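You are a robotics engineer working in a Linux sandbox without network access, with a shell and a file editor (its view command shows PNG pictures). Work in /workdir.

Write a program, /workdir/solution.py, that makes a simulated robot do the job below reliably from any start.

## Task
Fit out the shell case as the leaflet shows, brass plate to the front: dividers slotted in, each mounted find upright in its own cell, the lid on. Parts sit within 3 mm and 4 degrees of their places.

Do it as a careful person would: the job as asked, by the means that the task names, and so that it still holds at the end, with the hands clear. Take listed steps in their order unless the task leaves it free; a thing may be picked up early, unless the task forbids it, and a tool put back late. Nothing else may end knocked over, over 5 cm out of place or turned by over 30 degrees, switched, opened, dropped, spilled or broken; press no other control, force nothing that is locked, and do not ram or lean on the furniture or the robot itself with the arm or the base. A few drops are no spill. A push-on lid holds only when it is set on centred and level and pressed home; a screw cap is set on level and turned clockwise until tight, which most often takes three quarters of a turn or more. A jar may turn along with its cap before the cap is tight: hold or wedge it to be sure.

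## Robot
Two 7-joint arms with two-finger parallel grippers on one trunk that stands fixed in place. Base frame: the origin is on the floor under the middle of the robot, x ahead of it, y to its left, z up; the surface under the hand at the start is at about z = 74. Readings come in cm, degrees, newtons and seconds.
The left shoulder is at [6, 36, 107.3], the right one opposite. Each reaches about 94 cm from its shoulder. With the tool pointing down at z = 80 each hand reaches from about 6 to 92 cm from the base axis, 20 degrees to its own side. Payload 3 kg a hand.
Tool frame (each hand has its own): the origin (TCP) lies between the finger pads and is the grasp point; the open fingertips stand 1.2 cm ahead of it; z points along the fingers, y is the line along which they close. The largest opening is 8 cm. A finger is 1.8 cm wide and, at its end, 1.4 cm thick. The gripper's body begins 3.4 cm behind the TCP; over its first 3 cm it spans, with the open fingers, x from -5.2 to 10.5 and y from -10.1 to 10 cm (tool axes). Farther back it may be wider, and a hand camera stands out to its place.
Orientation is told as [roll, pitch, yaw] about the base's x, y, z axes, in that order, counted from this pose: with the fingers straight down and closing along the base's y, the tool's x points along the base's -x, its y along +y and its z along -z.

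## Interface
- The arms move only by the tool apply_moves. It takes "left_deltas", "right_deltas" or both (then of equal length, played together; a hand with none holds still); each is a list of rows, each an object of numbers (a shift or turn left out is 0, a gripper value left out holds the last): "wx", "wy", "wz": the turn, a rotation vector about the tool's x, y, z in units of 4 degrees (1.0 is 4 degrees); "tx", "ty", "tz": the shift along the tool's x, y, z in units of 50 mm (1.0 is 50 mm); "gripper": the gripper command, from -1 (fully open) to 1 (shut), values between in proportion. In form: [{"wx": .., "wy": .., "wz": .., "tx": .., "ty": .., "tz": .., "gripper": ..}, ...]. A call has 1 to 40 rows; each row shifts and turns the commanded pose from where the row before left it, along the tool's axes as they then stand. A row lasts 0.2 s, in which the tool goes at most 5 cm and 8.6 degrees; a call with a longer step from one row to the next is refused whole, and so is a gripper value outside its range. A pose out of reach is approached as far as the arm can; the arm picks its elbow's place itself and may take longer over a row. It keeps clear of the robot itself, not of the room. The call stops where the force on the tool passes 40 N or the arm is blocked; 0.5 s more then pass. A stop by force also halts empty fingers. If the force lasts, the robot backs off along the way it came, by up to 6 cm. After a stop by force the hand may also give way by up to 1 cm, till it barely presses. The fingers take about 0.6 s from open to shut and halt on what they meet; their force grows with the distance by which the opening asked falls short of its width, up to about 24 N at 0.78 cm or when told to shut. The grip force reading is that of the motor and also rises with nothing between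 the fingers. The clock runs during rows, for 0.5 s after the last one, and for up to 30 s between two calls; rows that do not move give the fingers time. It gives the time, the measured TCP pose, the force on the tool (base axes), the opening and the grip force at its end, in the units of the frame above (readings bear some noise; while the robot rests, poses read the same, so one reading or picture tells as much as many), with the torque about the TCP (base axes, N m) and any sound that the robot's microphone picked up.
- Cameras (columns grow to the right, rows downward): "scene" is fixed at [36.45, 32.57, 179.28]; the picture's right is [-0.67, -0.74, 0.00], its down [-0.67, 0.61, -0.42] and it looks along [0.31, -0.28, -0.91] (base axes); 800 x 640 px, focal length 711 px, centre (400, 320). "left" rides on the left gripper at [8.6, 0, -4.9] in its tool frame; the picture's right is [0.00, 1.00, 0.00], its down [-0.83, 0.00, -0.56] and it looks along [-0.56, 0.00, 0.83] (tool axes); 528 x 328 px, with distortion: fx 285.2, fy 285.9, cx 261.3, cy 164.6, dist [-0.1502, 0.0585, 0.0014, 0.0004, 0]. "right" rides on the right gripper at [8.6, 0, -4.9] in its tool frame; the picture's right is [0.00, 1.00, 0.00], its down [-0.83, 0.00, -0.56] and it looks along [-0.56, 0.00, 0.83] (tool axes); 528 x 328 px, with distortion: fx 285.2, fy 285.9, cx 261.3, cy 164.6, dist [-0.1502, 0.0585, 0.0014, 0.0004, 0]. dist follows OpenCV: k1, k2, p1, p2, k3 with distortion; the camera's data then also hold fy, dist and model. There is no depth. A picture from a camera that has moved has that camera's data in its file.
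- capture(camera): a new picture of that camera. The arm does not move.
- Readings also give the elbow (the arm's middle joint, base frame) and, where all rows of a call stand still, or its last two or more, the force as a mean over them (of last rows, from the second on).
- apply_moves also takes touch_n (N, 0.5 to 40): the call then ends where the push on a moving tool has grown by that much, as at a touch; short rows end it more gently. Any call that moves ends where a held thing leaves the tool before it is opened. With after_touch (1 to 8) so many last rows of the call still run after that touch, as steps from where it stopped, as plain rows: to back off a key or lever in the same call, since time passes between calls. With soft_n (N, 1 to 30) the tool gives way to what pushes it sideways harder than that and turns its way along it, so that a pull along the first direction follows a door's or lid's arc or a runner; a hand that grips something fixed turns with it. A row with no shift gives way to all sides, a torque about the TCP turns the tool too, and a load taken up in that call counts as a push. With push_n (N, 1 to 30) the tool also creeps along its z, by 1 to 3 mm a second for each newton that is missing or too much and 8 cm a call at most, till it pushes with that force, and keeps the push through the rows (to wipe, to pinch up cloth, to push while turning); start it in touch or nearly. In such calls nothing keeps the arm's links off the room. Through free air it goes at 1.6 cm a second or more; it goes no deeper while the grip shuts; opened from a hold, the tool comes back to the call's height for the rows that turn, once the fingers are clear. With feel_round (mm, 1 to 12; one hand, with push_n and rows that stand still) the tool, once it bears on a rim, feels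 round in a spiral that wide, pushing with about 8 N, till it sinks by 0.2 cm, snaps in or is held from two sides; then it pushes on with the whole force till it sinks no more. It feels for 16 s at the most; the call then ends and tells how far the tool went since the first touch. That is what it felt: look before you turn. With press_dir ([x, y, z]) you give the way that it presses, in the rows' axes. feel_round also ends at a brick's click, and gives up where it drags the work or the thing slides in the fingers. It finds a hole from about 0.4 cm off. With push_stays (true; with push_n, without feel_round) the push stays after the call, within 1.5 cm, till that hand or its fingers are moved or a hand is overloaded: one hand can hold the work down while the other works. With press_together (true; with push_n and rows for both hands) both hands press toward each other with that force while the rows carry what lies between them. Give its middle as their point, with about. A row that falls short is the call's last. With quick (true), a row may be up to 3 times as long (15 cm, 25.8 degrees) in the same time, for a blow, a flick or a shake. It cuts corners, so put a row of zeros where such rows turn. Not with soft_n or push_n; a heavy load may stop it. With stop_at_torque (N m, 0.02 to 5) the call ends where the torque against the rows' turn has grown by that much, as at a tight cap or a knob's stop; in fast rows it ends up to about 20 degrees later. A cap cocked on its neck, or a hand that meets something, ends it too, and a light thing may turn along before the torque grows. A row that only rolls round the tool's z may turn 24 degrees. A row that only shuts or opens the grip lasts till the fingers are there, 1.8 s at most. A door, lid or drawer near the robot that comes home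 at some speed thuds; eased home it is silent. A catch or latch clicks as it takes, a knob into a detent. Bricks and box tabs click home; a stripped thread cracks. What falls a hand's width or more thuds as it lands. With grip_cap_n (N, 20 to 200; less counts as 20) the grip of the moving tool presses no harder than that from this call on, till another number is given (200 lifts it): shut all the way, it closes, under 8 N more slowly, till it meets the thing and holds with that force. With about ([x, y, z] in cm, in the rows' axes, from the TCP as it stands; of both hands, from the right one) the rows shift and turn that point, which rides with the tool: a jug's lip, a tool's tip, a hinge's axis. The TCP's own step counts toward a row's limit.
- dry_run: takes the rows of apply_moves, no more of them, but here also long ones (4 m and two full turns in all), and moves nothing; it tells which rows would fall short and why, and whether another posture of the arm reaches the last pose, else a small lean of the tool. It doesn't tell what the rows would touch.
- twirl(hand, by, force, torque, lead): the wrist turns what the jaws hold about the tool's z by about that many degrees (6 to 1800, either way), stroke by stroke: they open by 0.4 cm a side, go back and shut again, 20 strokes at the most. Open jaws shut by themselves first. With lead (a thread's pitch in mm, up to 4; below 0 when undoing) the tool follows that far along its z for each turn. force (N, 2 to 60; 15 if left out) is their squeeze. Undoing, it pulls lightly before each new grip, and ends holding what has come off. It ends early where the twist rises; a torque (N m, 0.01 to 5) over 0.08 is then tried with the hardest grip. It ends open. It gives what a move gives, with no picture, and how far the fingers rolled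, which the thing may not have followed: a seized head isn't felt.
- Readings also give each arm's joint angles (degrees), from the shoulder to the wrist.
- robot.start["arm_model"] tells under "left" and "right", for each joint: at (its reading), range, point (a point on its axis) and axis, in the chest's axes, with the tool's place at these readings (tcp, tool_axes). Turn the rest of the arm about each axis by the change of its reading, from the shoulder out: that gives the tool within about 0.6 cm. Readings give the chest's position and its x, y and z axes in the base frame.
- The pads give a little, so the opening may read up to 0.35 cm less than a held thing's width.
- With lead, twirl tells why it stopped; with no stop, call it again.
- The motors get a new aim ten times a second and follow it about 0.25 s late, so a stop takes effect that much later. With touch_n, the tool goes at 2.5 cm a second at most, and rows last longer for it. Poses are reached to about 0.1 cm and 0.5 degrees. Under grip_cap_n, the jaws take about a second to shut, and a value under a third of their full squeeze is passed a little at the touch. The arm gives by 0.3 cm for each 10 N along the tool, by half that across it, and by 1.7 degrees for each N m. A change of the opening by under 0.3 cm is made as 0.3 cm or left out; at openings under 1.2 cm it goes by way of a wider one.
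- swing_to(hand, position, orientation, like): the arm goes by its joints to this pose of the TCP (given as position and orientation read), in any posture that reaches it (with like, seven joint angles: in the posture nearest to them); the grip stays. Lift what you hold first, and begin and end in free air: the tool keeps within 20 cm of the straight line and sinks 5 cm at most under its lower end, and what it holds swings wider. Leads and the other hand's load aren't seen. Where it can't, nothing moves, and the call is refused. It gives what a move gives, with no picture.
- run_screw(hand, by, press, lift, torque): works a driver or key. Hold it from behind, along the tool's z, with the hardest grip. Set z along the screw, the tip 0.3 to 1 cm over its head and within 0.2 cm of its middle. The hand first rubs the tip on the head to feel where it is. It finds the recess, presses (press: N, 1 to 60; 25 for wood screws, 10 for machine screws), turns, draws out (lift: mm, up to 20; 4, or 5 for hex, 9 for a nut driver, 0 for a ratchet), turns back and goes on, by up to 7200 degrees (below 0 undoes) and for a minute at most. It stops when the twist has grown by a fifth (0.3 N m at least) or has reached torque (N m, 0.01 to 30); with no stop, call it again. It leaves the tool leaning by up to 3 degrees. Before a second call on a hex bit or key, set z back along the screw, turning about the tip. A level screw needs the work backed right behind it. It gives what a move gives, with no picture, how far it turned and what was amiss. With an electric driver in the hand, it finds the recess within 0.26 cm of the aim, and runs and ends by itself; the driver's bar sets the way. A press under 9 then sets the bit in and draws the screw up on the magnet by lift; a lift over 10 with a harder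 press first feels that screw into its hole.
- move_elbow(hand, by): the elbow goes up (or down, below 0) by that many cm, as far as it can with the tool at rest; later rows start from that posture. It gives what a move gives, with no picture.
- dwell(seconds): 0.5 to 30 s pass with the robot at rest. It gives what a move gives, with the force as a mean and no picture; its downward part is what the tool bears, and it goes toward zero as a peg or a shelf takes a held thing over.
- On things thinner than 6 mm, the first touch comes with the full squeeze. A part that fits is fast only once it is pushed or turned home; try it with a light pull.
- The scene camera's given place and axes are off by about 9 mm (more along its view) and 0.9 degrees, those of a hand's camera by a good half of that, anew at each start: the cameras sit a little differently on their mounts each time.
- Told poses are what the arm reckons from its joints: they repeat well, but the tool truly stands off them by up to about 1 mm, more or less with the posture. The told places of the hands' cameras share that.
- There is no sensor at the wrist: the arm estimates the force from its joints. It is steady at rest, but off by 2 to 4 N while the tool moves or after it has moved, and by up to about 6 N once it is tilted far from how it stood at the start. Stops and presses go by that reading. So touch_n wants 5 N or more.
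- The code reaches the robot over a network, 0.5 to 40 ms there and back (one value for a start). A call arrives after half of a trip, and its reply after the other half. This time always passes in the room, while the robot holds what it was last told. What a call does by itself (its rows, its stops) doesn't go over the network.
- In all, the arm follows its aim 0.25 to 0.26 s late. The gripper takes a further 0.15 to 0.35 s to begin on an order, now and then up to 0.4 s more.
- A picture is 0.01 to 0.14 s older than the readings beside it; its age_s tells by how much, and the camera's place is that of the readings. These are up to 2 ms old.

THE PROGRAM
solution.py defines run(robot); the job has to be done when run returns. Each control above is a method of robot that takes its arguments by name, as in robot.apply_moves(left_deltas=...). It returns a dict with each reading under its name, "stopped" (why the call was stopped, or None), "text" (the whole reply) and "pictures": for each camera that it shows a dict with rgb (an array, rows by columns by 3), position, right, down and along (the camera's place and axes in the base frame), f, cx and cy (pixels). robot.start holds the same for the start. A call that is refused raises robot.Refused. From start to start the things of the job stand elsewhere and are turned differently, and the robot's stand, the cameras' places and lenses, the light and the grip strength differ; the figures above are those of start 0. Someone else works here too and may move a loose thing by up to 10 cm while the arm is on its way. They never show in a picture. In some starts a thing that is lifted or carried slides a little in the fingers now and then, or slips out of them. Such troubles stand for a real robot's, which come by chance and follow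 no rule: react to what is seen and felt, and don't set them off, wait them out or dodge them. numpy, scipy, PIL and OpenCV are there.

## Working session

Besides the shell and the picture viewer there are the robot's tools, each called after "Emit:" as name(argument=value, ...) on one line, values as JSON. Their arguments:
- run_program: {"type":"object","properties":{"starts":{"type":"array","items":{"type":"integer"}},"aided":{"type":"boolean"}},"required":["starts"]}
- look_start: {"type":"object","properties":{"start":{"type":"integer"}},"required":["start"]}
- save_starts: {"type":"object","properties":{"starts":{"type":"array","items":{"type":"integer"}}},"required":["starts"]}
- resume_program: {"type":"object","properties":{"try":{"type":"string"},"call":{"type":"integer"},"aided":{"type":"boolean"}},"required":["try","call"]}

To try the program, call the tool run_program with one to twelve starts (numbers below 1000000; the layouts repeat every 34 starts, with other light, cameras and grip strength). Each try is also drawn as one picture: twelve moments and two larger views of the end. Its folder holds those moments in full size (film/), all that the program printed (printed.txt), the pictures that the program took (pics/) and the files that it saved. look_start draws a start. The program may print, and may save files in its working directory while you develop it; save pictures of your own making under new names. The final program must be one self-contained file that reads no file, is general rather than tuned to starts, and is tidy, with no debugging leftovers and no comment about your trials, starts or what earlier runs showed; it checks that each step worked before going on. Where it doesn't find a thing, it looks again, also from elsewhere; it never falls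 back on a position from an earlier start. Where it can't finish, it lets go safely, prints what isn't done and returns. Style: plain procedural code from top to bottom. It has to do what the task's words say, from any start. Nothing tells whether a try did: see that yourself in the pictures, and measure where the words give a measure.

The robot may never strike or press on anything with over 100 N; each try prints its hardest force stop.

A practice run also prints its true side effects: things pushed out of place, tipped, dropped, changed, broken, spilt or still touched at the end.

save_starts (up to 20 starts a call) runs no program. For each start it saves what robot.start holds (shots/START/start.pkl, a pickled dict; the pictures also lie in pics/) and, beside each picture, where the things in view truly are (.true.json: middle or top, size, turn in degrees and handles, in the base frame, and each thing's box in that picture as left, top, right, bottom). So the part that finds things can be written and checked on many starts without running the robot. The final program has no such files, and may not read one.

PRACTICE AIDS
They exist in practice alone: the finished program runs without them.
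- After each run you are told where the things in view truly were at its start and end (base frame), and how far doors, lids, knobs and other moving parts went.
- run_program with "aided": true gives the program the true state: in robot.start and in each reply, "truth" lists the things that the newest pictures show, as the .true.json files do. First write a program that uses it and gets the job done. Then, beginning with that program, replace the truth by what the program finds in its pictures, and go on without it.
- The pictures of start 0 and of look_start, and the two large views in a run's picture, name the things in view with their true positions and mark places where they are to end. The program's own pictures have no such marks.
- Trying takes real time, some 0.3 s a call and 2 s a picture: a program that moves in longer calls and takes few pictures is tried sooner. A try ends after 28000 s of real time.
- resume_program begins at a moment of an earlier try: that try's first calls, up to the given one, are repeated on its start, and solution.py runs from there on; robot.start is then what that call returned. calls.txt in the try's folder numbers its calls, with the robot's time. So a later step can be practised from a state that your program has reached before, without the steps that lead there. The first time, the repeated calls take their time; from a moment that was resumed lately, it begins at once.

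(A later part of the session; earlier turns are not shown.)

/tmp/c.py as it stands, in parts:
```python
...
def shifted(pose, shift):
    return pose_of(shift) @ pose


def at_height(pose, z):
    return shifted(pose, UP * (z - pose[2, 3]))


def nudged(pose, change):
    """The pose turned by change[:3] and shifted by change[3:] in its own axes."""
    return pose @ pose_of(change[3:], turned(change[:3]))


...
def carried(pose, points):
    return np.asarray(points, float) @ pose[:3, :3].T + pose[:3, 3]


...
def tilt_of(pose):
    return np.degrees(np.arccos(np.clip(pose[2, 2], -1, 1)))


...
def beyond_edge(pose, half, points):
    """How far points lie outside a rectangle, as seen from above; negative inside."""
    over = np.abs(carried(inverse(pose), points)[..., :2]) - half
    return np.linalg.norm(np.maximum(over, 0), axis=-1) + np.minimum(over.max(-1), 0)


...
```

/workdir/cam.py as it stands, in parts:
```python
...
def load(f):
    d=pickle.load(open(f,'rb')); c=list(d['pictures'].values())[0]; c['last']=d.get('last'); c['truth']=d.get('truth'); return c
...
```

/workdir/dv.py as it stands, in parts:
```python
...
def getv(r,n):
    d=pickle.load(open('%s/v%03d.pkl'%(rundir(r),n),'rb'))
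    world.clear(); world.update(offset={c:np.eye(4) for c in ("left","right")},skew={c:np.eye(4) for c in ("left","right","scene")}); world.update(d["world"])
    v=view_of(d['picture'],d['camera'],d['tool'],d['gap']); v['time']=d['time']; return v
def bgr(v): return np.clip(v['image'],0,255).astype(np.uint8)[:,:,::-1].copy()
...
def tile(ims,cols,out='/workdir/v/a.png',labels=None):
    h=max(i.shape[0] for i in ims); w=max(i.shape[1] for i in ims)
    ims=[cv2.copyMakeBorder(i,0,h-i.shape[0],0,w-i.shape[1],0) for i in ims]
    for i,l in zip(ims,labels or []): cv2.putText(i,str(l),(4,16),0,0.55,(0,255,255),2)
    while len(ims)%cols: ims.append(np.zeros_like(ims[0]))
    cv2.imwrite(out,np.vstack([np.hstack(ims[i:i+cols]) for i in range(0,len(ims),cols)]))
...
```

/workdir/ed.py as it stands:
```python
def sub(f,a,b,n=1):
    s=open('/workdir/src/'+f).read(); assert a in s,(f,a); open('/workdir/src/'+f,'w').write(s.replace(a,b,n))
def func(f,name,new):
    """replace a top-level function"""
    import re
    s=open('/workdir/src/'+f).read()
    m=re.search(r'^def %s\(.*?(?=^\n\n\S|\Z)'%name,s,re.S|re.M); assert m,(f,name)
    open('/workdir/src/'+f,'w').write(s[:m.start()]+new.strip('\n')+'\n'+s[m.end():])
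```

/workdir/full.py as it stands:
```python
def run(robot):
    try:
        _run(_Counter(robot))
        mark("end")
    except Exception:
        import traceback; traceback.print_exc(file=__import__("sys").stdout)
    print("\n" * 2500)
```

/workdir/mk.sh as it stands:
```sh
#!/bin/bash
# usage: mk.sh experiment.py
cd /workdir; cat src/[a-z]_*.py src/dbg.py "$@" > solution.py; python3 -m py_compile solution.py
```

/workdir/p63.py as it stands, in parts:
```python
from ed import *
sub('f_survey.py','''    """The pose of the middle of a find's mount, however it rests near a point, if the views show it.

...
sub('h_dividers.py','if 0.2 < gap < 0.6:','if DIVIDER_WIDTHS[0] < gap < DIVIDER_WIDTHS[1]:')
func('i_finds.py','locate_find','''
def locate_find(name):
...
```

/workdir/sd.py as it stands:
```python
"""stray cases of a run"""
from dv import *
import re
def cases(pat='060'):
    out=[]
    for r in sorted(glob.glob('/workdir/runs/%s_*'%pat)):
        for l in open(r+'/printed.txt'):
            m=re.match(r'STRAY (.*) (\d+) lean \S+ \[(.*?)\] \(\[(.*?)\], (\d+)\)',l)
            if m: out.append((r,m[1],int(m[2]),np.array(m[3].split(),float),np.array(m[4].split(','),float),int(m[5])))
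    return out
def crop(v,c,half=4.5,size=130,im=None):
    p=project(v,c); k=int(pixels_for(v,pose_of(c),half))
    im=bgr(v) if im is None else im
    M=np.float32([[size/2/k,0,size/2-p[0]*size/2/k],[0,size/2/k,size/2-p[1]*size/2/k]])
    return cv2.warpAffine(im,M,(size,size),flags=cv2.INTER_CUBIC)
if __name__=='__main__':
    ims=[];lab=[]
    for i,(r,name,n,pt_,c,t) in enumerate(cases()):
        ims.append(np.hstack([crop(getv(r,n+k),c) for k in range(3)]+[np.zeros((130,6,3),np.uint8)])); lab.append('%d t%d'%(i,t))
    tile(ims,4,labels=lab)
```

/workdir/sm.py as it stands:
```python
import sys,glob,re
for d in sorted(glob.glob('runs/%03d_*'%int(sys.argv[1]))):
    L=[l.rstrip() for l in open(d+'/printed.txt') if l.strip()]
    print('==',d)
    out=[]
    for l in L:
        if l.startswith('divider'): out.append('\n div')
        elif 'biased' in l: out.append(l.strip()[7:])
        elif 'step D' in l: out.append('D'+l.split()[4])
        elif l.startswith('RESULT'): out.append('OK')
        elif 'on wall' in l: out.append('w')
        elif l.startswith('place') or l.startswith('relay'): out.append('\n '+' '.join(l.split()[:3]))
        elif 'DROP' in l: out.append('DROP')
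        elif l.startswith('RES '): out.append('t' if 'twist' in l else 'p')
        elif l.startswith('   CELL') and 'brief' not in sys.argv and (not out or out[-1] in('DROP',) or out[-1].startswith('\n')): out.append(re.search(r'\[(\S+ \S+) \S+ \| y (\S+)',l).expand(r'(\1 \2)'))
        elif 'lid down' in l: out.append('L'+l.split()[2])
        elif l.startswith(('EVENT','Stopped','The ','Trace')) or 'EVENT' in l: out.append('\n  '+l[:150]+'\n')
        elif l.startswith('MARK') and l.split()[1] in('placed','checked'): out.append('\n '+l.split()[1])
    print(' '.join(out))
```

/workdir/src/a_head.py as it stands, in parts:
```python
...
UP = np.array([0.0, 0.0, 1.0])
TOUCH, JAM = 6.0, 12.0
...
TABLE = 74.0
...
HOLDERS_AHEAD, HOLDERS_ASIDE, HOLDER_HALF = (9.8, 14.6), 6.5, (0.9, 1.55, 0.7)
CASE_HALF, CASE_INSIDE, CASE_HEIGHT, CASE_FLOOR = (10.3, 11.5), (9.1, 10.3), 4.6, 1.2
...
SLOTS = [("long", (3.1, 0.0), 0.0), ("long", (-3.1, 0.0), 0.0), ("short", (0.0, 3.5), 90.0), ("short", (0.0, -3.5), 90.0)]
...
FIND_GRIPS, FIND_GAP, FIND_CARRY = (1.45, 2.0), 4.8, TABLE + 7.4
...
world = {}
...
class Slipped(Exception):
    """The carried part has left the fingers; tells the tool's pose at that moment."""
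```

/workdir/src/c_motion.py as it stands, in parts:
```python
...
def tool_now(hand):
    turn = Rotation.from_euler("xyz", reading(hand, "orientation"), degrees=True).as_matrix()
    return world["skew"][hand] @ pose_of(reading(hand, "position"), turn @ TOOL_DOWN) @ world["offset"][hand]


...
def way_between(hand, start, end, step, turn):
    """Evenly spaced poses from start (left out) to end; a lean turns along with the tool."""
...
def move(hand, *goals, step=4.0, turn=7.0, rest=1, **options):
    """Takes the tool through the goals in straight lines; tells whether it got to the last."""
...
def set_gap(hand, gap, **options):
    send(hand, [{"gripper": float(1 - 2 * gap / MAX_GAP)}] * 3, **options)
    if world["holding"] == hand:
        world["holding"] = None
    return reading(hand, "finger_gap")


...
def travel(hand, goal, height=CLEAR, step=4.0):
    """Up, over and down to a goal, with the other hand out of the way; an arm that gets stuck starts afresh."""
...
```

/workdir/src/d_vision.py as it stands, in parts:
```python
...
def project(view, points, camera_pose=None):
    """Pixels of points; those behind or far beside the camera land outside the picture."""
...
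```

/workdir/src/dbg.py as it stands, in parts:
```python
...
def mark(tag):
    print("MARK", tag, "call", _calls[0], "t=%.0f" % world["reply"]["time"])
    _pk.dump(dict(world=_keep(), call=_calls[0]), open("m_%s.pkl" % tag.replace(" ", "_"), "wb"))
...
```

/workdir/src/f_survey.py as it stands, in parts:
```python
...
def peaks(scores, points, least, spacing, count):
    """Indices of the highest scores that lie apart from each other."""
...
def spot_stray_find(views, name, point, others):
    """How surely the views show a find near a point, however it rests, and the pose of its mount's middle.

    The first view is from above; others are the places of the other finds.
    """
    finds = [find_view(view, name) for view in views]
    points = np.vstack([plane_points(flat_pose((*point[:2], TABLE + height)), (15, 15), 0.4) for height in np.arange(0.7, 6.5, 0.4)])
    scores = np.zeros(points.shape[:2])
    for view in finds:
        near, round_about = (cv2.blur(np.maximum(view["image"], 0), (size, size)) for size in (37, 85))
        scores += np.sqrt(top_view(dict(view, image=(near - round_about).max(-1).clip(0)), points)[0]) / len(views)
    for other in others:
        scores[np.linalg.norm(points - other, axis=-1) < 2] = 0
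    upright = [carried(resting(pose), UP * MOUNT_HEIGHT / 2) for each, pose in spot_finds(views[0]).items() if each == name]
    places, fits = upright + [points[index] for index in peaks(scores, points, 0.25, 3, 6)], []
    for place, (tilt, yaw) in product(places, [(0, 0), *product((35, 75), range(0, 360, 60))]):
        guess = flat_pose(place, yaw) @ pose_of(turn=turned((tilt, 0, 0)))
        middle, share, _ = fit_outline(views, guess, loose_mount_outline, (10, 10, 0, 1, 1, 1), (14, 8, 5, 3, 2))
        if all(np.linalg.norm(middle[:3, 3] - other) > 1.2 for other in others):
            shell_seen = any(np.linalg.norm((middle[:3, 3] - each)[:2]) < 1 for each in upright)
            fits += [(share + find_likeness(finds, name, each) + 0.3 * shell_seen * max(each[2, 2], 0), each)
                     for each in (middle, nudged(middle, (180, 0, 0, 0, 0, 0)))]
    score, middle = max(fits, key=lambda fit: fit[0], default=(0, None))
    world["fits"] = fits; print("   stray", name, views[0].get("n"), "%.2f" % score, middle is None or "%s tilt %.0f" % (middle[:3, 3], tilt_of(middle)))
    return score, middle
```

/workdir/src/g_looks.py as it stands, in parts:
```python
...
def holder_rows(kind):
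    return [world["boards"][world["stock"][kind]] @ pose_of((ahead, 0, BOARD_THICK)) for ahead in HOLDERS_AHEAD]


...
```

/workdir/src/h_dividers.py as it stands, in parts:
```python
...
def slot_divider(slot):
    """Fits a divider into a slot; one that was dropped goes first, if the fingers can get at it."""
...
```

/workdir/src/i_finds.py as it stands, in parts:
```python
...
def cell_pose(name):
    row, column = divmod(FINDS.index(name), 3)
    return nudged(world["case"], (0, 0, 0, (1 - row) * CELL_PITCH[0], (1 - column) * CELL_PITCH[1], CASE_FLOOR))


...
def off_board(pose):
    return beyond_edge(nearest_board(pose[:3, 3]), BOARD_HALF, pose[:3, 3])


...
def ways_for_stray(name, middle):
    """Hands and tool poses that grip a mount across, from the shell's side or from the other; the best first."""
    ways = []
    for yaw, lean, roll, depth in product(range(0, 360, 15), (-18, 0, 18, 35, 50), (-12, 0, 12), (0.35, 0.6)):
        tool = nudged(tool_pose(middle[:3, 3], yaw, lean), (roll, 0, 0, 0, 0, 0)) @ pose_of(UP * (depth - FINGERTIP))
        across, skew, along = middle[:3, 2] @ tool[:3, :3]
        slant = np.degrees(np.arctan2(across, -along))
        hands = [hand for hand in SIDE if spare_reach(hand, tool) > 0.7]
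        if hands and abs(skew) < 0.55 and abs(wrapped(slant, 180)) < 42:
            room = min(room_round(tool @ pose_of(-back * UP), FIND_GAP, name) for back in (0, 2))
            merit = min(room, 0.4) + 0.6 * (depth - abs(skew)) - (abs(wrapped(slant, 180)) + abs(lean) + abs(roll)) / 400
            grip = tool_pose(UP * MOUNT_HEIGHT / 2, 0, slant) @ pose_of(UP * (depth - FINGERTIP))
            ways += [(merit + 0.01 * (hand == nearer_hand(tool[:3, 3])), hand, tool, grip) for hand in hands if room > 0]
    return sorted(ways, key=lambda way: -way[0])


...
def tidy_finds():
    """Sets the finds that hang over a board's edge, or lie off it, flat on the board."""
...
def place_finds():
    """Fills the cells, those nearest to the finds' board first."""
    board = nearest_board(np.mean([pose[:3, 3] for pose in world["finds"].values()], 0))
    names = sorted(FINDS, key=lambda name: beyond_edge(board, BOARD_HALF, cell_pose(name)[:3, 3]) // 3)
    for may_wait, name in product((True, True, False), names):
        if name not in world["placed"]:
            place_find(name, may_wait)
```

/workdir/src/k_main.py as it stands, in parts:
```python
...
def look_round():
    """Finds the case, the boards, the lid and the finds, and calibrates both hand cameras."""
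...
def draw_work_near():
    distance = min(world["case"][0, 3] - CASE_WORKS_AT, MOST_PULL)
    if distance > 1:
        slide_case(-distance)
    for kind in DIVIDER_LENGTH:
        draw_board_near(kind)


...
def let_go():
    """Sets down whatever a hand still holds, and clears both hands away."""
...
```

```bash
cd /workdir && cat > t68.py <<'E'
from sd import *
out=pickle.load(open('strayfits.pkl','rb'))
for r,name,n,nv,c,t,B in out:
    getv(r,n+3); m=B[0][1]
    if t==0 and c[2]>75.3: continue
    allf=dict(world['finds'])
    w=ways_for_stray(name,m)
    world['finds']={}
    w2=ways_for_stray(name,m)
    print(r[-3:],n,name,'t',t,'%.0f'%tilt_of(m),'z %.1f'%(m[2,3]-TABLE),'case %.1f board %.1f'%(beyond_edge(world['case'],CASE_HALF,m[:3,3]),off_board(m)),'ways',len(w),len(w2),'near',[(k,round(float(np.linalg.norm((p-m)[:2,3])),1)) for k,p in allf.items() if k!=name and np.linalg.norm((p-m)[:2,3])<6], m[:3,2])
E
python3 t68.py
```

```text
135 62 white sand dollar t 163 161 z 1.2 case 2.0 board 1.8 ways 18 20 near [] [-0.21 -0.25 -0.94]
135 75 white sand dollar t 56 55 z 3.0 case -4.8 board 10.5 ways 0 0 near [] [-0.   -0.82  0.58]
135 81 purple scallop t 165 163 z 1.4 case 1.8 board 2.0 ways 8 8 near [] [-0.1  -0.28 -0.95]
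135 86 purple scallop t 147 145 z 2.4 case 17.1 board -4.0 ways 81 344 near [('brown cockle', 3.3)] [ 0.33  0.46 -0.82]
135 190 orange starfish t 149 150 z 1.4 case 2.0 board 1.9 ways 10 14 near [] [ 0.1   0.49 -0.87]
135 195 orange starfish t 92 90 z 2.9 case -3.4 board 7.3 ways 0 0 near [('white sand dollar', 3.3)] [ 0.93 -0.36  0.01]
135 245 beige whelk t 167 164 z 1.7 case 2.8 board 1.1 ways 46 47 near [] [-0.06  0.26 -0.96]
135 279 pink scallop t 153 151 z 1.6 case 2.5 board 1.5 ways 0 29 near [('orange starfish', 5.7)] [-0.26 -0.4  -0.88]
136 61 white sand dollar t 144 140 z 2.4 case 6.4 board -2.6 ways 76 227 near [('orange starfish', 2.3)] [ 0.22 -0.61 -0.76]
136 156 beige whelk t 145 140 z 1.5 case 2.6 board 1.3 ways 16 16 near [] [ 0.41 -0.49 -0.77]
136 160 beige whelk t 150 147 z 2.2 case 6.2 board -2.3 ways 258 261 near [] [-0.16 -0.52 -0.84]
136 191 brown cockle t 160 154 z 1.3 case 2.4 board 2.0 ways 51 51 near [] [-0.21  0.38 -0.9 ]
136 262 blue sea glass t 21 24 z 1.1 case 3.2 board 0.7 ways 0 0 near [('beige whelk', 3.9)] [0.08 0.4  0.91]
136 270 pink scallop t 113 127 z 2.3 case 1.9 board 1.9 ways 0 21 near [('beige whelk', 4.2), ('blue sea glass', 3.3)] [ 0.04  0.8  -0.6 ]
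139 77 purple scallop t 131 125 z 1.7 case 3.4 board 1.1 ways 8 8 near [('green sea glass', 3.6)] [-0.11 -0.82 -0.57]
139 84 yellow cockle t 134 42 z 1.2 case 2.1 board 1.9 ways 8 9 near [] [-0.36 -0.56  0.74]
139 126 pink scallop t 168 169 z 1.3 case 2.0 board 2.0 ways 10 13 near [] [ 0.05 -0.19 -0.98]
139 160 brown cockle t 160 170 z 1.4 case 2.4 board 1.8 ways 0 22 near [('purple scallop', 2.5), ('green sea glass', 4.9)] [ 0.17 -0.05 -0.99]
139 181 green sea glass t 160 162 z 2.6 case 2.0 board 2.2 ways 0 39 near [('purple scallop', 4.5), ('pink scallop', 5.9), ('brown cockle', 1.9)] [-0.03 -0.3  -0.95]
140 81 white sand dollar t 0 6 z 0.8 case 1.8 board 2.0 ways 9 9 near [('orange starfish', 4.6)] [-0.1   0.    0.99]
140 140 yellow cockle t 17 24 z 1.0 case 2.9 board 1.2 ways 8 8 near [] [0.04 0.4  0.92]
140 153 green sea glass t 0 9 z 0.5 case 2.0 board 1.9 ways 2 2 near [] [ 0.14 -0.06  0.99]
140 259 brown cockle t 160 156 z 2.1 case 9.6 board -5.5 ways 295 296 near [] [-0.09  0.4  -0.91]
140 268 brown cockle t 164 160 z 4.0 case -3.1 board 10.0 ways 74 84 near [('beige whelk', 5.7)] [ 0.15 -0.31 -0.94]
140 277 brown cockle t 152 77 z 5.7 case 3.4 board 0.5 ways 56 56 near [('white sand dollar', 2.7)] [-0.83 -0.51  0.23]
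140 298 pink scallop t 0 20 z 0.6 case 1.8 board 2.5 ways 0 2 near [('green sea glass', 2.7), ('brown cockle', 3.6)] [-0.13 -0.32  0.94]
```

```bash
cd /workdir && cat > p.py <<'E'
from ed import *
sub('i_finds.py','(-12, 0, 12), (0.35, 0.6)):','(-12, 0, 12), (-0.1, 0.15, 0.35, 0.6)):')
sub('f_survey.py','peaks(scores, points, 0.25, 3, 6)], []','peaks(scores, points, 0.2, 3, 7)], []')
E
PYTHONPATH=. python3 p.py
cat > e32.py <<'E'
_rng = np.random.default_rng(int(__import__("time").time() * 1000) % 100000)
_into = lower_into_cell; _dropped = set()
def lower_into_cell(hand, name, hold):
    if name in _dropped or len(world.get("lost", [])) > 0: return _into(hand, name, hold)
    _dropped.add(name)
    way = way_between(hand, world["aim"][hand], at_height(cell_pose(name) @ hold, FIND_CARRY), 0.5, 3)
    way = [p for p in way if beyond_edge(world["case"], CASE_HALF, p[:3, 3]) > 0.3]
    if not way: return _into(hand, name, hold)
    at = way[-1 - _rng.integers(min(len(way), 8))] if _rng.random() < 0.7 else way[_rng.integers(len(way))]
    near = beyond_edge(world["case"], CASE_HALF, at[:3, 3]) < 1.8 or at[0, 3] < 65
    lean = 0 if near else _rng.choice([0, 75, 80])
    at = nudged(shifted(at, UP * lean / 40), (0, lean, 0, 0, 0, 0))
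    travel(hand, shifted(at, UP * (lean > 0)), FIND_CARRY); move(hand, at, step=0.5, touch_n=TOUCH)
    set_gap(hand, 4.6); print("DROP", name, lean, at[:3, 3]); mark("drop %d" % len(_dropped))
    raise Slipped(tool_now(hand))
def true_up_find(hand, name): return True
def do_job():
    look_round(); tidy_finds(); draw_work_near()
    for slot in SLOTS: slot_divider(slot)
    mark("slotted")
    try: place_finds()
    except Trouble as t:
        print("LOST", t); let_go()
def put_work_back(): pass
E
./mk.sh e32.py full.py
```

```text
(no output)
```

Emit:
run_program(starts=[141,142,143,144], aided=true)

```text
start 141: the program ran to its end; ended at 2318 s after 1239 calls; force stops 0; side effects: none; picture: runs/062_start141/film.png
truly, at the start (base frame, cm): long divider middle [81.7, 31.4, 76.1], turned -91.0 degrees; short divider middle [82.6, -23.5, 76.1], turned -90.0 degrees; long divider middle [86.5, 31.3, 76.1], turned -91.0 degrees; short divider middle [87.4, -23.5, 76.1], turned -90.0 degrees; mounted pink scallop middle [68.3, -31.3, 75.8], turned -90.0 degrees; mounted green sea glass middle [59.7, -31.7, 75.6], turned 144.0 degrees; mounted white sand dollar middle [75.8, -23.5, 75.7], turned -90.0 degrees; mounted brown cockle middle [54.8, -12.1, 75.6], turned -92.0 degrees; mounted orange starfish middle [75.4, -14.5, 75.8], turned 131.0 degrees; mounted purple scallop middle [60.8, -23.5, 75.8], turned -44.0 degrees; mounted blue sea glass middle [74.5, -31.4, 75.6], turned -120.0 degrees; mounted beige whelk middle [68.3, -15.7, 76.1], turned -44.0 degrees; mounted yellow cockle middle [68.3, -23.5, 75.9], turned -113.0 degrees; glazed case lid middle [66.7, 31.5, 76.5], turned -91.0 degrees; shell case middle [73.8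, 4.5, 76.3], turned -90.0 degrees; mounted shell board middle [72.8, -23.5, 74.8], turned -90.0 degrees
truly, at the end (base frame, cm): long divider middle [67.8, 5.1, 76.5], turned -91.0 degrees; short divider middle [64.8, 8.7, 76.5], turned 179.0 degrees; long divider middle [61.6, 5.2, 76.5], turned -91.0 degrees; short divider middle [64.6, 1.7, 76.5], turned 179.0 degrees; mounted pink scallop middle [71.0, 12.0, 76.2], turned -91.0 degrees; mounted green sea glass middle [70.9, 5.2, 76.0], turned -91.0 degrees; mounted white sand dollar middle [70.7, -1.8, 76.1], turned 54.0 degrees; mounted brown cockle middle [64.8, 12.1, 76.3], turned -92.0 degrees; mounted orange starfish middle [64.6, 5.0, 76.2], turned 53.0 degrees; mounted purple scallop middle [64.5, -1.7, 76.2], turned -93.0 degrees; mounted blue sea glass middle [58.6, 12.2, 76.0], turned -92.0 degrees; mounted beige whelk middle [58.9, 5.4, 76.5], turned -91.0 degrees; mounted yellow cockle middle [58.5, -1.6, 76.3], turned -91.0 degrees; glazed case lid middle [64.8, 31.6, 76.5], turned -91.0 degrees; case lid board middle [70.0, 31.5, 74.8], turned -91.0 degrees; mounted shell board middle [69.3, -23.5, 74.8], turned -90.0 degrees

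start 142: the program ran to its end; ended at 1145 s after 550 calls; force stops 1, the hardest at 40 N; side effects: none; picture: runs/062_start142/film.png
truly, at the start (base frame, cm): long divider middle [81.2, 34.8, 76.1], turned -91.0 degrees; short divider middle [82.6, -23.5, 76.1], turned -90.0 degrees; long divider middle [86.0, 34.7, 76.1], turned -91.0 degrees; short divider middle [87.4, -23.5, 76.1], turned -90.0 degrees; mounted pink scallop middle [68.3, -31.3, 75.8], turned -90.0 degrees; mounted green sea glass middle [61.1, -18.4, 75.6], turned -39.0 degrees; mounted white sand dollar middle [77.4, -23.5, 75.7], turned -67.0 degrees; mounted brown cockle middle [56.3, -36.2, 75.9], turned -136.0 degrees; mounted orange starfish middle [75.5, -14.0, 75.8], turned -38.0 degrees; mounted purple scallop middle [57.2, -25.2, 75.8], turned -91.0 degrees; mounted blue sea glass middle [75.8, -31.3, 75.6], turned -67.0 degrees; mounted beige whelk middle [68.3, -15.7, 76.1], turned -44.0 degrees; mounted yellow cockle middle [68.3, -23.5, 75.9], turned -113.0 degrees; glazed case lid middle [66.2, 35.1, 76.5], turned -91.0 degrees; shell case middle [73.8, 4.5, 76.3], turned -90.0 degrees; case lid board middle [71.4, 35.0, 74.8], turned -91.0 degrees
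truly, at the end (base frame, cm): long divider middle [69.2, 1.6, 76.5], turned -98.0 degrees; short divider middle [66.6, 5.5, 76.5], turned -8.0 degrees; long divider middle [63.0, 2.4, 76.5], turned -98.0 degrees; short divider middle [82.1, -19.1, 74.2], turned -90.0 degrees; mounted pink scallop middle [58.9, -31.7, 75.8], turned -89.0 degrees; mounted green sea glass middle [51.7, -18.8, 75.6], turned -39.0 degrees; mounted white sand dollar middle [67.9, -23.8, 75.7], turned -67.0 degrees; mounted brown cockle middle [48.8, -13.4, 75.9], turned -136.0 degrees; mounted orange starfish middle [66.0, -14.4, 75.8], turned -38.0 degrees; mounted purple scallop middle [47.8, -25.6, 75.8], turned -91.0 degrees; mounted blue sea glass middle [66.4, -31.6, 75.6], turned -66.0 degrees; mounted beige whelk middle [58.9, -16.1, 76.1], turned -44.0 degrees; mounted yellow cockle middle [58.8, -23.9, 75.9], turned -113.0 degrees; glazed case lid middle [64.7, 35.1, 76.5], turned -92.0 degrees; mounted shell board middle [63.2, -23.9, 74.8], turned -90.0 degrees; case lid board middle [69.9, 35.0, 74.8], turned -92.0 degrees

start 143: the program ran to its end; ended at 814 s after 436 calls; force stops 0; side effects: none; picture: runs/062_start143/film.png
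truly, at the start (base frame, cm): long divider middle [81.0, 34.0, 76.1], turned -90.0 degrees; short divider middle [81.0, -23.9, 76.1], turned -94.0 degrees; long divider middle [85.8, 34.0, 76.1], turned -90.0 degrees; short divider middle [85.7, -24.2, 76.1], turned -94.0 degrees; mounted pink scallop middle [66.2, -30.8, 75.8], turned -94.0 degrees; mounted green sea glass middle [59.1, -11.1, 75.6], turned 178.0 degrees; mounted white sand dollar middle [74.2, -23.5, 75.7], turned -94.0 degrees; mounted brown cockle middle [56.3, -33.6, 75.9], turned -173.0 degrees; mounted orange starfish middle [74.6, -15.7, 75.8], turned -117.0 degrees; mounted purple scallop middle [56.6, -22.7, 75.8], turned 98.0 degrees; mounted blue sea glass middle [76.0, -32.1, 75.6], turned -124.0 degrees; mounted beige whelk middle [68.1, -11.6, 76.1], turned -95.0 degrees; mounted yellow cockle middle [66.7, -23.0, 75.9], turned -117.0 degrees; glazed case lid middle [66.6, 30.8, 76.5], turned -86.0 degrees; mounted shell board middle [71.2, -23.3, 74.8], turned -94.0 degrees; case lid board middle [71.2, 33.9, 74.8], turned -90.0 degrees
truly, at the end (base frame, cm): long divider middle [67.6, 4.9, 76.5], turned -91.0 degrees; short divider middle [64.6, 8.5, 76.5], turned 179.0 degrees; long divider middle [61.4, 5.0, 76.5], turned -91.0 degrees; short divider middle [64.5, 1.5, 76.5], turned 179.0 degrees; mounted pink scallop middle [64.7, -30.7, 75.8], turned -94.0 degrees; mounted green sea glass middle [57.7, -11.0, 75.6], turned 178.0 degrees; mounted brown cockle middle [54.8, -33.4, 75.9], turned -173.0 degrees; mounted orange starfish middle [73.2, -15.6, 75.8], turned -117.0 degrees; mounted purple scallop middle [55.1, -22.6, 75.8], turned 98.0 degrees; mounted blue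 sea glass middle [74.5, -32.0, 75.6], turned -124.0 degrees; mounted beige whelk middle [66.7, -11.5, 76.1], turned -95.0 degrees; mounted yellow cockle middle [65.2, -22.9, 75.9], turned -117.0 degrees; glazed case lid middle [65.6, 30.8, 76.5], turned -86.0 degrees; case lid board middle [70.3, 33.9, 74.8], turned -90.0 degrees; mounted shell board middle [69.7, -23.2, 74.8], turned -94.0 degrees

start 144: the program ran to its end; ended at 1453 s after 806 calls; force stops 0; side effects: case shell9 on the floor; picture: runs/062_start144/film.png
truly, at the start (base frame, cm): long divider middle [81.6, 33.3, 76.1], turned -93.0 degrees; short divider middle [82.6, -23.5, 76.1], turned -90.0 degrees; long divider middle [86.4, 33.1, 76.1], turned -93.0 degrees; short divider middle [87.4, -23.5, 76.1], turned -90.0 degrees; mounted pink scallop middle [66.2, -29.5, 75.8], turned 179.0 degrees; mounted green sea glass middle [56.5, -6.7, 74.8], turned 119.0 degrees; mounted white sand dollar middle [75.8, -23.5, 75.7], turned -90.0 degrees; mounted brown cockle middle [55.9, -31.3, 75.9], turned -1.0 degrees; mounted orange starfish middle [75.6, -11.7, 75.8], turned -130.0 degrees; mounted purple scallop middle [56.8, -24.7, 75.8], turned 6.0 degrees; mounted blue sea glass middle [75.8, -31.3, 75.6], turned -67.0 degrees; mounted beige whelk middle [65.1, -12.1, 76.1], turned 154.0 degrees; mounted yellow cockle middle [68.3, -23.5, 75.9], turned -113.0 degrees; glazed case lid middle [66.6, 34.1, 76.5], turned -93.0 degrees; shell case middle [73.8, 4.5, 76.3], turned -90.0 degrees; case lid board middle [71.8, 33.8, 74.8], turned -93.0 degrees
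truly, at the end (base frame, cm): long divider middle [67.3, 5.1, 76.5], turned -90.0 degrees; short divider middle [64.1, 8.6, 76.5], turned -179.0 degrees; long divider middle [61.0, 5.1, 76.5], turned -90.0 degrees; short divider middle [64.1, 1.6, 76.5], turned -180.0 degrees; mounted pink scallop middle [62.7, -29.5, 75.8], turned 179.0 degrees; mounted green sea glass middle [53.3, -11.6, 75.6], turned 117.0 degrees; mounted white sand dollar middle [70.3, -1.9, 76.1], turned -160.0 degrees; mounted brown cockle middle [58.0, -21.0, 75.9], turned -14.0 degrees; mounted orange starfish middle [72.2, -11.8, 75.8], turned -130.0 degrees; mounted purple scallop middle [64.3, -1.9, 76.2], turned -89.0 degrees; mounted blue sea glass middle [72.3, -31.3, 75.6], turned -67.0 degrees; mounted beige whelk middle [63.1, -13.3, 76.1], turned 147.0 degrees; mounted yellow cockle middle [54.2, 32.9, 1.1], turned -138.0 degrees; glazed case lid middle [64.6, 34.2, 76.5], turned -93.0 degrees; case lid board middle [69.8, 33.9, 74.8], turned -93.0 degrees; mounted shell board middle [69.3, -23.5, 74.8], turned -90.0 degrees
```

```bash
cd /workdir; for s in 141 143 144; do python3 sr.py 062_start$s | cut -c1-260; done; python3 sm.py 62 brief | sed -n '/start142/,/start143/p' | cut -c1-250
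```

```text
== runs/062_start141

    EVENT travel short right 16.0 6.5 [27.2, 81.3, 0.5, 29.6, -16.4, 141.3, -15.2] [71.36 -8.87 84.40 | y 38.02 t 61.29 -79.00] 
D white sand dollar 80 [71.36 -8.87 83.4 ] ...
    v72 T([60.6,-22.8,76.4],23) S 1.24 [ 60.49 -22.87  76.07] tilt 25 ........w291 r y15 t0,0 s3 gripped 3.68; set 3.68; 
    v108 T([71.1,-22.0,75.7],0) S 1.51 [ 71.13 -22.03  75.44] tilt 4 
D purple scallop 0 [62.18 -9.43 81.4 ] 
    v117 T([60.9,-9.3,75.5],18) S 1.52 [60.9  -9.5  75.22] tilt 18 w63 r y90 t18,-0 s36 gripped 3.66; set 3.66; 
    v121 T([57.8,-17.5,75.8],0) S 1.69 [ 57.78 -17.53  75.46] tilt 11 
D yellow cockle 0 [60.58 -8.96 81.4 ] 
    v130 T([61.6,-8.5,75.1],0) S 1.31 [61.56 -8.49 74.83] tilt 17 w38 r y90 t0,0 s16 gripped 3.62; 
    EVENT call 615 t=1167 right [60.27 -12.02 83.72 | y 56.27 t -0.31 0.08] gap 4.22 stopped in row 7 (right hand): the held thing left the tool; the comm 
    EVENT travel short right 6.3 56.3 [11.2, 28.5, 12.6, 117.5, -10.8, 35.3, -25.1] [58.27 -17.96 84.00 | y 180.00 t -0.00 0.00] 
    EVENT slip 1 view 134 [ 60.21 -11.97  94.04] yellow cockle [62.1, -10.9, 75.9] y-48 t0; brown cockle [54.5, -12.1, 75.9] y-4 t0 
    v135 T([62.1,-10.9,75.9],0) S 1.61 [ 62.18 -10.89  75.36] tilt 5 w146 r y75 t0,0 s4 gripped 3.64; set 3.64; 
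    v139 T([58.4,-18.0,75.9],0) S 1.77 [ 58.39 -18.01  75.39] tilt 6 
D green sea glass 0 [ 64.71 -10.3   81.4 ] 
    v148 T([64.5,-8.5,74.8],180) S 1.31 [64.56 -8.46 75.08] tilt 174 w45 r y90 t0,0 s179 gripped 3.68; 
    EVENT elbow left [29.69, 56.09, 117.19] [-53.4, 64.3, 59.1, 120.5, 66.6, 68.0, 28.0] [57.91, 12.69, 95.13] giver 3.66; taker 0.05 3.62; set 3.62; 
    v153 T([58.0,-18.0,75.6],0) S 1.72 [ 58.03 -18.04  75.35] tilt 7 
    EVENT travel short right 14.2 6.1 [28.8, 83.3, 2.2, 26.0, -22.3, 142.5, -19.8] [70.21 -9.47 84.40 | y 41.91 t 66.80 -74.41] 
D orange starfish 80 [70.21 -9.47 83.4 ] 
    v162 T([64.7,-9.7,75.6],21) S 1.40 [64.75 -9.86 75.27] tilt 33 
    v166 T([64.7,-9.7,75.6],21) S 1.60 [64.73 -9.89 75.19] tilt 24 w53 r y90 t0,0 s24 gripped 3.64; set 3.64; 
    v170 T([71.0,-12.9,75.8],0) S 1.77 [ 71.   -12.95  75.34] tilt 6 
D beige whelk 0 [62.91 -9.04 81.4 ] 
    v179 T([61.0,-9.6,74.9],143) S 1.64 [60.72 -9.3  75.45] tilt 42 w49 r y90 t0,0 s36 gripped 3.88; set 3.88; 
    v183 T([60.3,-13.0,75.6],150) S 1.58 [ 60.31 -12.6   76.09] tilt 146 w611 r y75 t0,0 s146 gripped 3.68; giver 3.68; taker 0.06 3.64; 
    EVENT refused left [58.01 1.62 99.53 | y 90.04 t 68.20 0.33] it found no way there; nothing moved set 3.62; 
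    v188 T([61.0,-12.8,76.1],0) S 1.89 [ 60.96 -12.81  75.32] tilt 7 
D brown cockle 0 [54.59 -9.74 81.4 ] 
    v198 T([53.8,-8.2,74.9],160) S 1.45 [53.66 -8.32 75.3 ] tilt 164 w267 r y75 t0,0 s164 gripped 3.74; giver 3.74; taker 0.07 3.62; 
    EVENT refused left [57.97 1.61 99.55 | y 89.93 t 68.10 -0.22] it found no way there; nothing moved set 3.62; 
    v203 T([55.1,-12.9,75.9],0) S 1.81 [ 55.07 -12.96  75.35] tilt 6 
D blue sea glass 0 [64.35 -7.92 81.4 ] 
    v212 T([64.3,-15.5,75.6],0) S 1.82 [ 64.27 -15.5   75.31] tilt 7 
    v216 T([64.3,-15.5,75.6],0) S 1.83 [ 64.27 -15.49  75.35] tilt 6 
D pink scallop 0 [62.69 -9.44 81.4 ] 
    v228 T([63.5,-11.2,75.8],0) S 1.73 [ 63.52 -11.33  75.46] tilt 4 
== runs/062_start143

D white sand dollar 0 [71.2  -8.02 81.4 ] ......
    v82 T([76.1,-8.3,72.4],180) S 1.15 [72.32 39.89 74.69] tilt 74 .....
    LOST the white sand dollar is nowhere to be seen 
== runs/062_start144

    EVENT travel short right 15.4 6.7 [23.1, 81.3, 13.7, 29.7, -26.6, 142.3, -11.9] [70.91 -9.28 84.40 | y 37.98 t 61.53 -78.86] 
D white sand dollar 80 [70.91 -9.28 83.4 ] 
    v82 T([57.1,-13.2,75.7],165) S 1.65 [ 57.05 -13.11  76.02] tilt 161 w244 r y150 t0,0 s170 gripped 3.73; 
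    EVENT elbow left [29.79, 56.09, 117.2] [-53.3, 64.2, 58.9, 120.3, 66.3, 68.2, 28.5] [57.96, 12.78, 95.06] giver 3.73; taker 0.05 3.61; 
    EVENT refused left [58.02 1.68 99.57 | y 89.51 t 67.90 -0.48] it found no way there; nothing moved set 3.61; 
    v87 T([66.1,-16.5,75.7],0) S 1.62 [ 66.11 -16.54  75.53] tilt 6 
D purple scallop 0 [61.02 -8.58 81.4 ] 
    v96 T([59.2,-8.9,74.9],165) S 1.35 [59.24 -8.73 75.34] tilt 161 w24 r y90 t0,0 s163 gripped 3.93; giver 3.93; taker 0.09 3.61; set 3.61; 
    v101 T([66.9,-16.5,75.8],0) S 1.78 [ 66.91 -16.46  75.38] tilt 6 
D yellow cockle 0 [59.65 -7.05 81.4 ] 
    EVENT call 705 t=1221 right [59.55 -7.14 81.31 | y 32.72 t 0.25 -0.20] gap 3.85  ['thud', 'heard: thud'] ...........
    LOST the yellow cockle is nowhere to be seen 
== runs/062_start142

 relay brown cockle 
 div w D0.00 OK 
 div w D-0.05 OK 
 div w D1.68 D1.67 w D-0.03 OK 
 div 
  EVENT slip 1 view 56 [ 83.83 -25.34  82.55] short divider [86.9, -23.5, 74.7] y0 t115; white sand dollar [73.8, -23.5, 75.7] y23 t0
 
  EVENT call 318 t=557 right [83.82 -25.31 82.83 | y 89.78 t 0.20 -0.20] gap 0.0 stopped in row 1 (right hand): the held thing left the tool; the comman
 
  EVENT travel short right 16.5 126.7 [-0.4, 64.2, 15.1, 54.5, -15.1, 62.6, -76.5] [76.14 -17.56 95.23 | y -36.92 t 105.72 140.71]
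 
  EVENT call 387 t=721 right [83.96 -23.32 75.38 | y 0.88 t 0.16 -10.10] gap 6.99 stopped in row 4 (right hand): the force on the tool passed its limit 
 
  Stopped: a short divider does not go into its slots. Not fitted: a short divider, the pink scallop, the green sea glass, the white sand dollar, the br

== runs/062_start143
```

```bash
cd /workdir && grep -v "^$" runs/062_start142/printed.txt | sed -n '/EVENT slip/,$p' | grep -v "   bar" | cut -c1-210 | head -120
```

```text
EVENT slip 1 view 56 [ 83.83 -25.34  82.55] short divider [86.9, -23.5, 74.7] y0 t115; white sand dollar [73.8, -23.5, 75.7] y23 t0
MARK slip1 call 317 t=555
EVENT call 318 t=557 right [83.82 -25.31 82.83 | y 89.78 t 0.20 -0.20] gap 0.0 stopped in row 1 (right hand): the held thing left the tool; the commanded pose is now the measured one []
EVENT travel short right 16.5 126.7 [-0.4, 64.2, 15.1, 54.5, -15.1, 62.6, -76.5] [76.14 -17.56 95.23 | y -36.92 t 105.72 140.71]
   slot -0.42 best 1.93
   score 1.93 ['0.05', '5.71']
FALLEN 57 [86.89 -23.52 74.46 | y 1.64 t -1.52 115.88]
      T short divider [65.5, 8.6, 76.5] 89.0 0
      T short divider [86.9, -23.5, 74.7] 0.0 115
   ways [] tilt 116
   shoved right t=592 [85.68 -23.45 75.48 | y 0.50 t 0.26 -18.90] F [2.4, -0.4, 2.5] gap 6.99 0.0  
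   board 60 [69.08 -23.48 74.00 | y -0.19 t 0.00 0.00] [67.37 -23.58 74.00 | y 0.28 t 0.00 0.00] [0.7, 0.82, 0.82, 0.6]
   slot -0.36 best 1.85
   score 1.85 ['6.00', '0.05']
FALLEN 61 [84.91 -23.41 74.60 | y 1.30 t -1.67 118.46]
      T short divider [65.5, 8.6, 76.5] 89.0 0
      T short divider [84.9, -23.5, 74.8] 1.0 119
   ways [] tilt 118
   shoved right t=633 [83.84 -23.34 75.69 | y 0.88 t 0.18 -12.00] F [4.0, 1.9, 1.4] gap 6.99 0.3  
   board 64 [67.37 -23.58 74.00 | y 0.28 t 0.00 0.00] [65.57 -23.64 74.00 | y 0.70 t 0.00 0.00] [0.7, 0.83, 0.83, 0.61]
   slot -0.44 best 1.91
   score 1.91 ['0.51', '0.13']
FALLEN 65 [82.96 -23.36 75.04 | y 0.63 t -0.49 -17.83]
      T short divider [65.5, 8.6, 76.5] 89.0 0
      T short divider [82.8, -23.4, 75.3] 1.0 167
   ways [] tilt 18
   shoved right t=677 [82.81 -16.82 76.17 | y 0.16 t -0.38 -5.10] F [2.0, -0.7, 0.1] gap 0.0 16.1  
   board 68 [65.57 -23.64 74.00 | y 0.70 t 0.00 0.00] [65.56 -23.68 74.00 | y 0.72 t 0.00 0.00] [0.82, 0.82, 0.61, 0.58]
   slot -0.49 best 1.94
   score 1.94 ['9.11', '0.07']
FALLEN 69 [84.39 -23.31 74.06 | y 0.77 t -1.49 97.64]
      T short divider [65.5, 8.6, 76.5] 89.0 0
      T short divider [84.3, -23.4, 74.2] 1.0 90
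   ways [] tilt 98
   shoved right t=719 [83.52 -23.32 75.40 | y 0.68 t 0.13 -10.70] F [6.2, 1.0, 4.7] gap 6.99 0.0  
EVENT call 387 t=721 right [83.96 -23.32 75.38 | y 0.88 t 0.16 -10.10] gap 6.99 stopped in row 4 (right hand): the force on the tool passed its limit at 40 N (the readings are from after the stop); the commande
   board 72 [65.56 -23.68 74.00 | y 0.72 t 0.00 0.00] [63.08 -23.68 74.00 | y 0.61 t 0.00 0.00] [0.7, 0.69, 0.82, 0.82]
   slot -0.49 best 1.93
   score 1.93 ['9.16', '0.07']
FALLEN 73 [81.68 -23.35 73.99 | y 0.07 t -0.71 104.71]
      T short divider [65.5, 8.6, 76.5] 89.0 0
      T short divider [81.5, -23.4, 74.2] 1.0 90
   ways [] tilt 105
   shoved right t=764 [81.52 -16.83 75.37 | y 0.28 t -0.29 -1.90] F [-0.4, -0.3, -0.4] gap 0.0 17.5  
   board 76 [63.08 -23.68 74.00 | y 0.61 t 0.00 0.00] [63.12 -23.70 74.00 | y 0.58 t 0.00 0.00] [0.84, 0.84, 0.61, 0.58]
   slot -0.54 best 1.92
   score 1.92 ['8.40', '0.06']
FALLEN 77 [81.73 -27.64 74.13 | y 0.61 t -0.85 103.02]
      T short divider [65.5, 8.6, 76.5] 89.0 0
      T short divider [81.6, -27.7, 74.2] 0.0 90
   ways [] tilt 103
   shoved right t=809 [81.75 -34.14 75.25 | y 0.08 t -0.30 -0.10] F [1.0, -2.2, 0.0] gap 0.0 19.6  
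   board 80 [63.12 -23.70 74.00 | y 0.58 t 0.00 0.00] [63.10 -23.67 74.00 | y 0.57 t 0.00 0.00] [0.83, 0.84, 0.6, 0.58]
   slot -0.22 best 1.90
   score 1.90 ['9.71', '0.06']
FALLEN 81 [81.76 -23.35 74.19 | y -0.07 t -0.16 97.87]
      T short divider [65.5, 8.6, 76.5] 89.0 0
      T short divider [81.8, -23.4, 74.2] 0.0 90
   ways [] tilt 98
   shoved right t=854 [81.65 -29.88 75.27 | y 0.18 t -0.00 0.30] F [0.4, -1.5, 0.8] gap 0.0 19.2  
   board 84 [63.10 -23.67 74.00 | y 0.57 t 0.00 0.00] [63.09 -23.71 74.00 | y 0.56 t 0.00 0.00] [0.85, 0.85, 0.6, 0.58]
   slot -0.53 best 1.88
   score 1.88 ['9.13', '0.06']
FALLEN 85 [81.78 -19.10 74.22 | y 0.36 t -0.42 97.91]
      T short divider [65.5, 8.6, 76.5] 89.0 0
      T short divider [81.8, -19.2, 74.2] 0.0 90
   ways [] tilt 98
   shoved right t=899 [81.80 -25.69 75.28 | y 0.28 t 0.10 0.10] F [0.4, -1.6, 0.8] gap 0.0 19.6  
   board 88 [63.09 -23.71 74.00 | y 0.56 t 0.00 0.00] [63.08 -23.71 74.00 | y 0.57 t 0.00 0.00] [0.88, 0.88, 0.63, 0.57]
   slot -0.61 best 1.88
   score 1.88 ['8.55', '0.06']
FALLEN 89 [81.86 -14.86 74.13 | y 0.26 t -0.20 97.58]
      T short divider [65.5, 8.6, 76.5] 89.0 0
      T short divider [81.9, -14.9, 74.2] 0.0 90
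   ways [] tilt 98
   shoved right t=946 [81.54 -8.04 75.58 | y -0.74 t -0.37 -13.20] F [-0.7, 3.7, 2.7] gap 0.0 19.4  
   board 92 [63.08 -23.71 74.00 | y 0.57 t 0.00 0.00] [63.07 -23.89 74.00 | y 0.17 t 0.00 0.00] [0.81, 0.81, 0.59, 0.53]
   slot -0.77 best 1.92
   score 1.92 ['8.90', '0.07']
FALLEN 93 [81.93 -18.91 74.03 | y 0.74 t -0.34 96.07]
      T short divider [66.6, 5.5, 76.5] 82.0 0
      T short divider [81.9, -18.9, 74.2] 0.0 90
   ways [] tilt 96
   shoved right t=993 [81.89 -12.34 75.46 | y 0.18 t 0.02 -6.90] F [1.4, 0.1, 1.2] gap 0.0 19.9  
   board 96 [63.07 -23.89 74.00 | y 0.17 t 0.00 0.00] [63.04 -23.88 74.00 | y 0.14 t 0.00 0.00] [0.82, 0.82, 0.61, 0.55]
   slot -0.65 best 1.90
   score 1.90 ['9.12', '0.08']
FALLEN 97 [82.09 -23.14 74.04 | y 0.80 t -0.56 94.91]
      T short divider [66.6, 5.5, 76.5] 82.0 0
      T short divider [82.1, -23.2, 74.2] 0.0 90
   ways [] tilt 95
   shoved right t=1039 [82.10 -16.62 75.40 | y 0.29 t 0.22 -3.10] F [0.7, 0.0, 1.7] gap 0.0 19.2  
   board 100 [63.04 -23.88 74.00 | y 0.14 t 0.00 0.00] [63.03 -23.88 74.00 | y 0.18 t 0.00 0.00] [0.82, 0.82, 0.59, 0.56]
   slot -0.56 best 1.91
   score 1.91 ['9.09', '0.07']
FALLEN 101 [82.28 -27.47 74.06 | y 0.97 t -0.78 95.82]
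      T short divider [66.6, 5.5, 76.5] 82.0 0
      T short divider [82.3, -27.5, 74.2] 0.0 90
   ways [] tilt 96
   shoved right t=1084 [82.34 -34.06 75.28 | y 0.38 t 0.00 0.00] F [1.5, -3.6, 3.6] gap 0.0 19.0  
   board 104 [63.03 -23.88 74.00 | y 0.18 t 0.00 0.00] [63.03 -23.88 74.00 | y 0.12 t 0.00 0.00] [0.82, 0.81, 0.58, 0.56]
   slot -0.47 best 1.89
   score 1.89 ['9.07', '0.07']
FALLEN 105 [82.21 -23.24 74.06 | y 0.18 t -0.30 95.51]
      T short divider [66.6, 5.5, 76.5] 82.0 0
      T short divider [82.2, -23.3, 74.2] 0.0 90
   ways [] tilt 96
   shoved right t=1128 [82.21 -29.78 75.27 | y 0.48 t 0.00 0.00] F [-0.5, -3.1, 3.2] gap 0.0 19.7  
   board 108 [63.03 -23.88 74.00 | y 0.12 t 0.00 0.00] [63.04 -23.86 74.00 | y 0.12 t 0.00 0.00] [0.82, 0.57, 0.59, 0.57]
Stopped: a short divider does not go into its slots. Not fitted: a short divider, the pink scallop, the green sea glass, the white sand dollar, the brown cockle, the orange starfish, the purple scallop, the blu
MARK end call 550 t=1144
```

```bash
cd /workdir && cat > t69.py <<'E'
from dv import *
r='/workdir/runs/062_start142'
ims=[]
for n in (58,57,74,59):
    v=getv(r,n); im=cv2.resize(bgr(v),None,fx=3,fy=3,interpolation=cv2.INTER_CUBIC)
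    for row in holder_rows('short'):
        for s in (-1,1):
            P=np.array([(x*HOLDER_HALF[0],s*HOLDERS_ASIDE+y*HOLDER_HALF[1],2*HOLDER_HALF[2]) for x,y in ((-1,-1),(1,-1),(1,1),(-1,1))])
            cv2.polylines(im,[((project(v,carried(row,P))+.5)*3-.5).round().astype(np.int32)],True,(0,255,0),1)
    p=(project(v,holder_rows('short')[1][:3,3])*3).astype(int)
    im=cv2.copyMakeBorder(im,400,400,400,400,0)[p[1]+400-230:p[1]+400+230,p[0]:p[0]+800]
    ims.append(im)
tile(ims,2)
E
python3 t69.py
```

```text
(no output)
```

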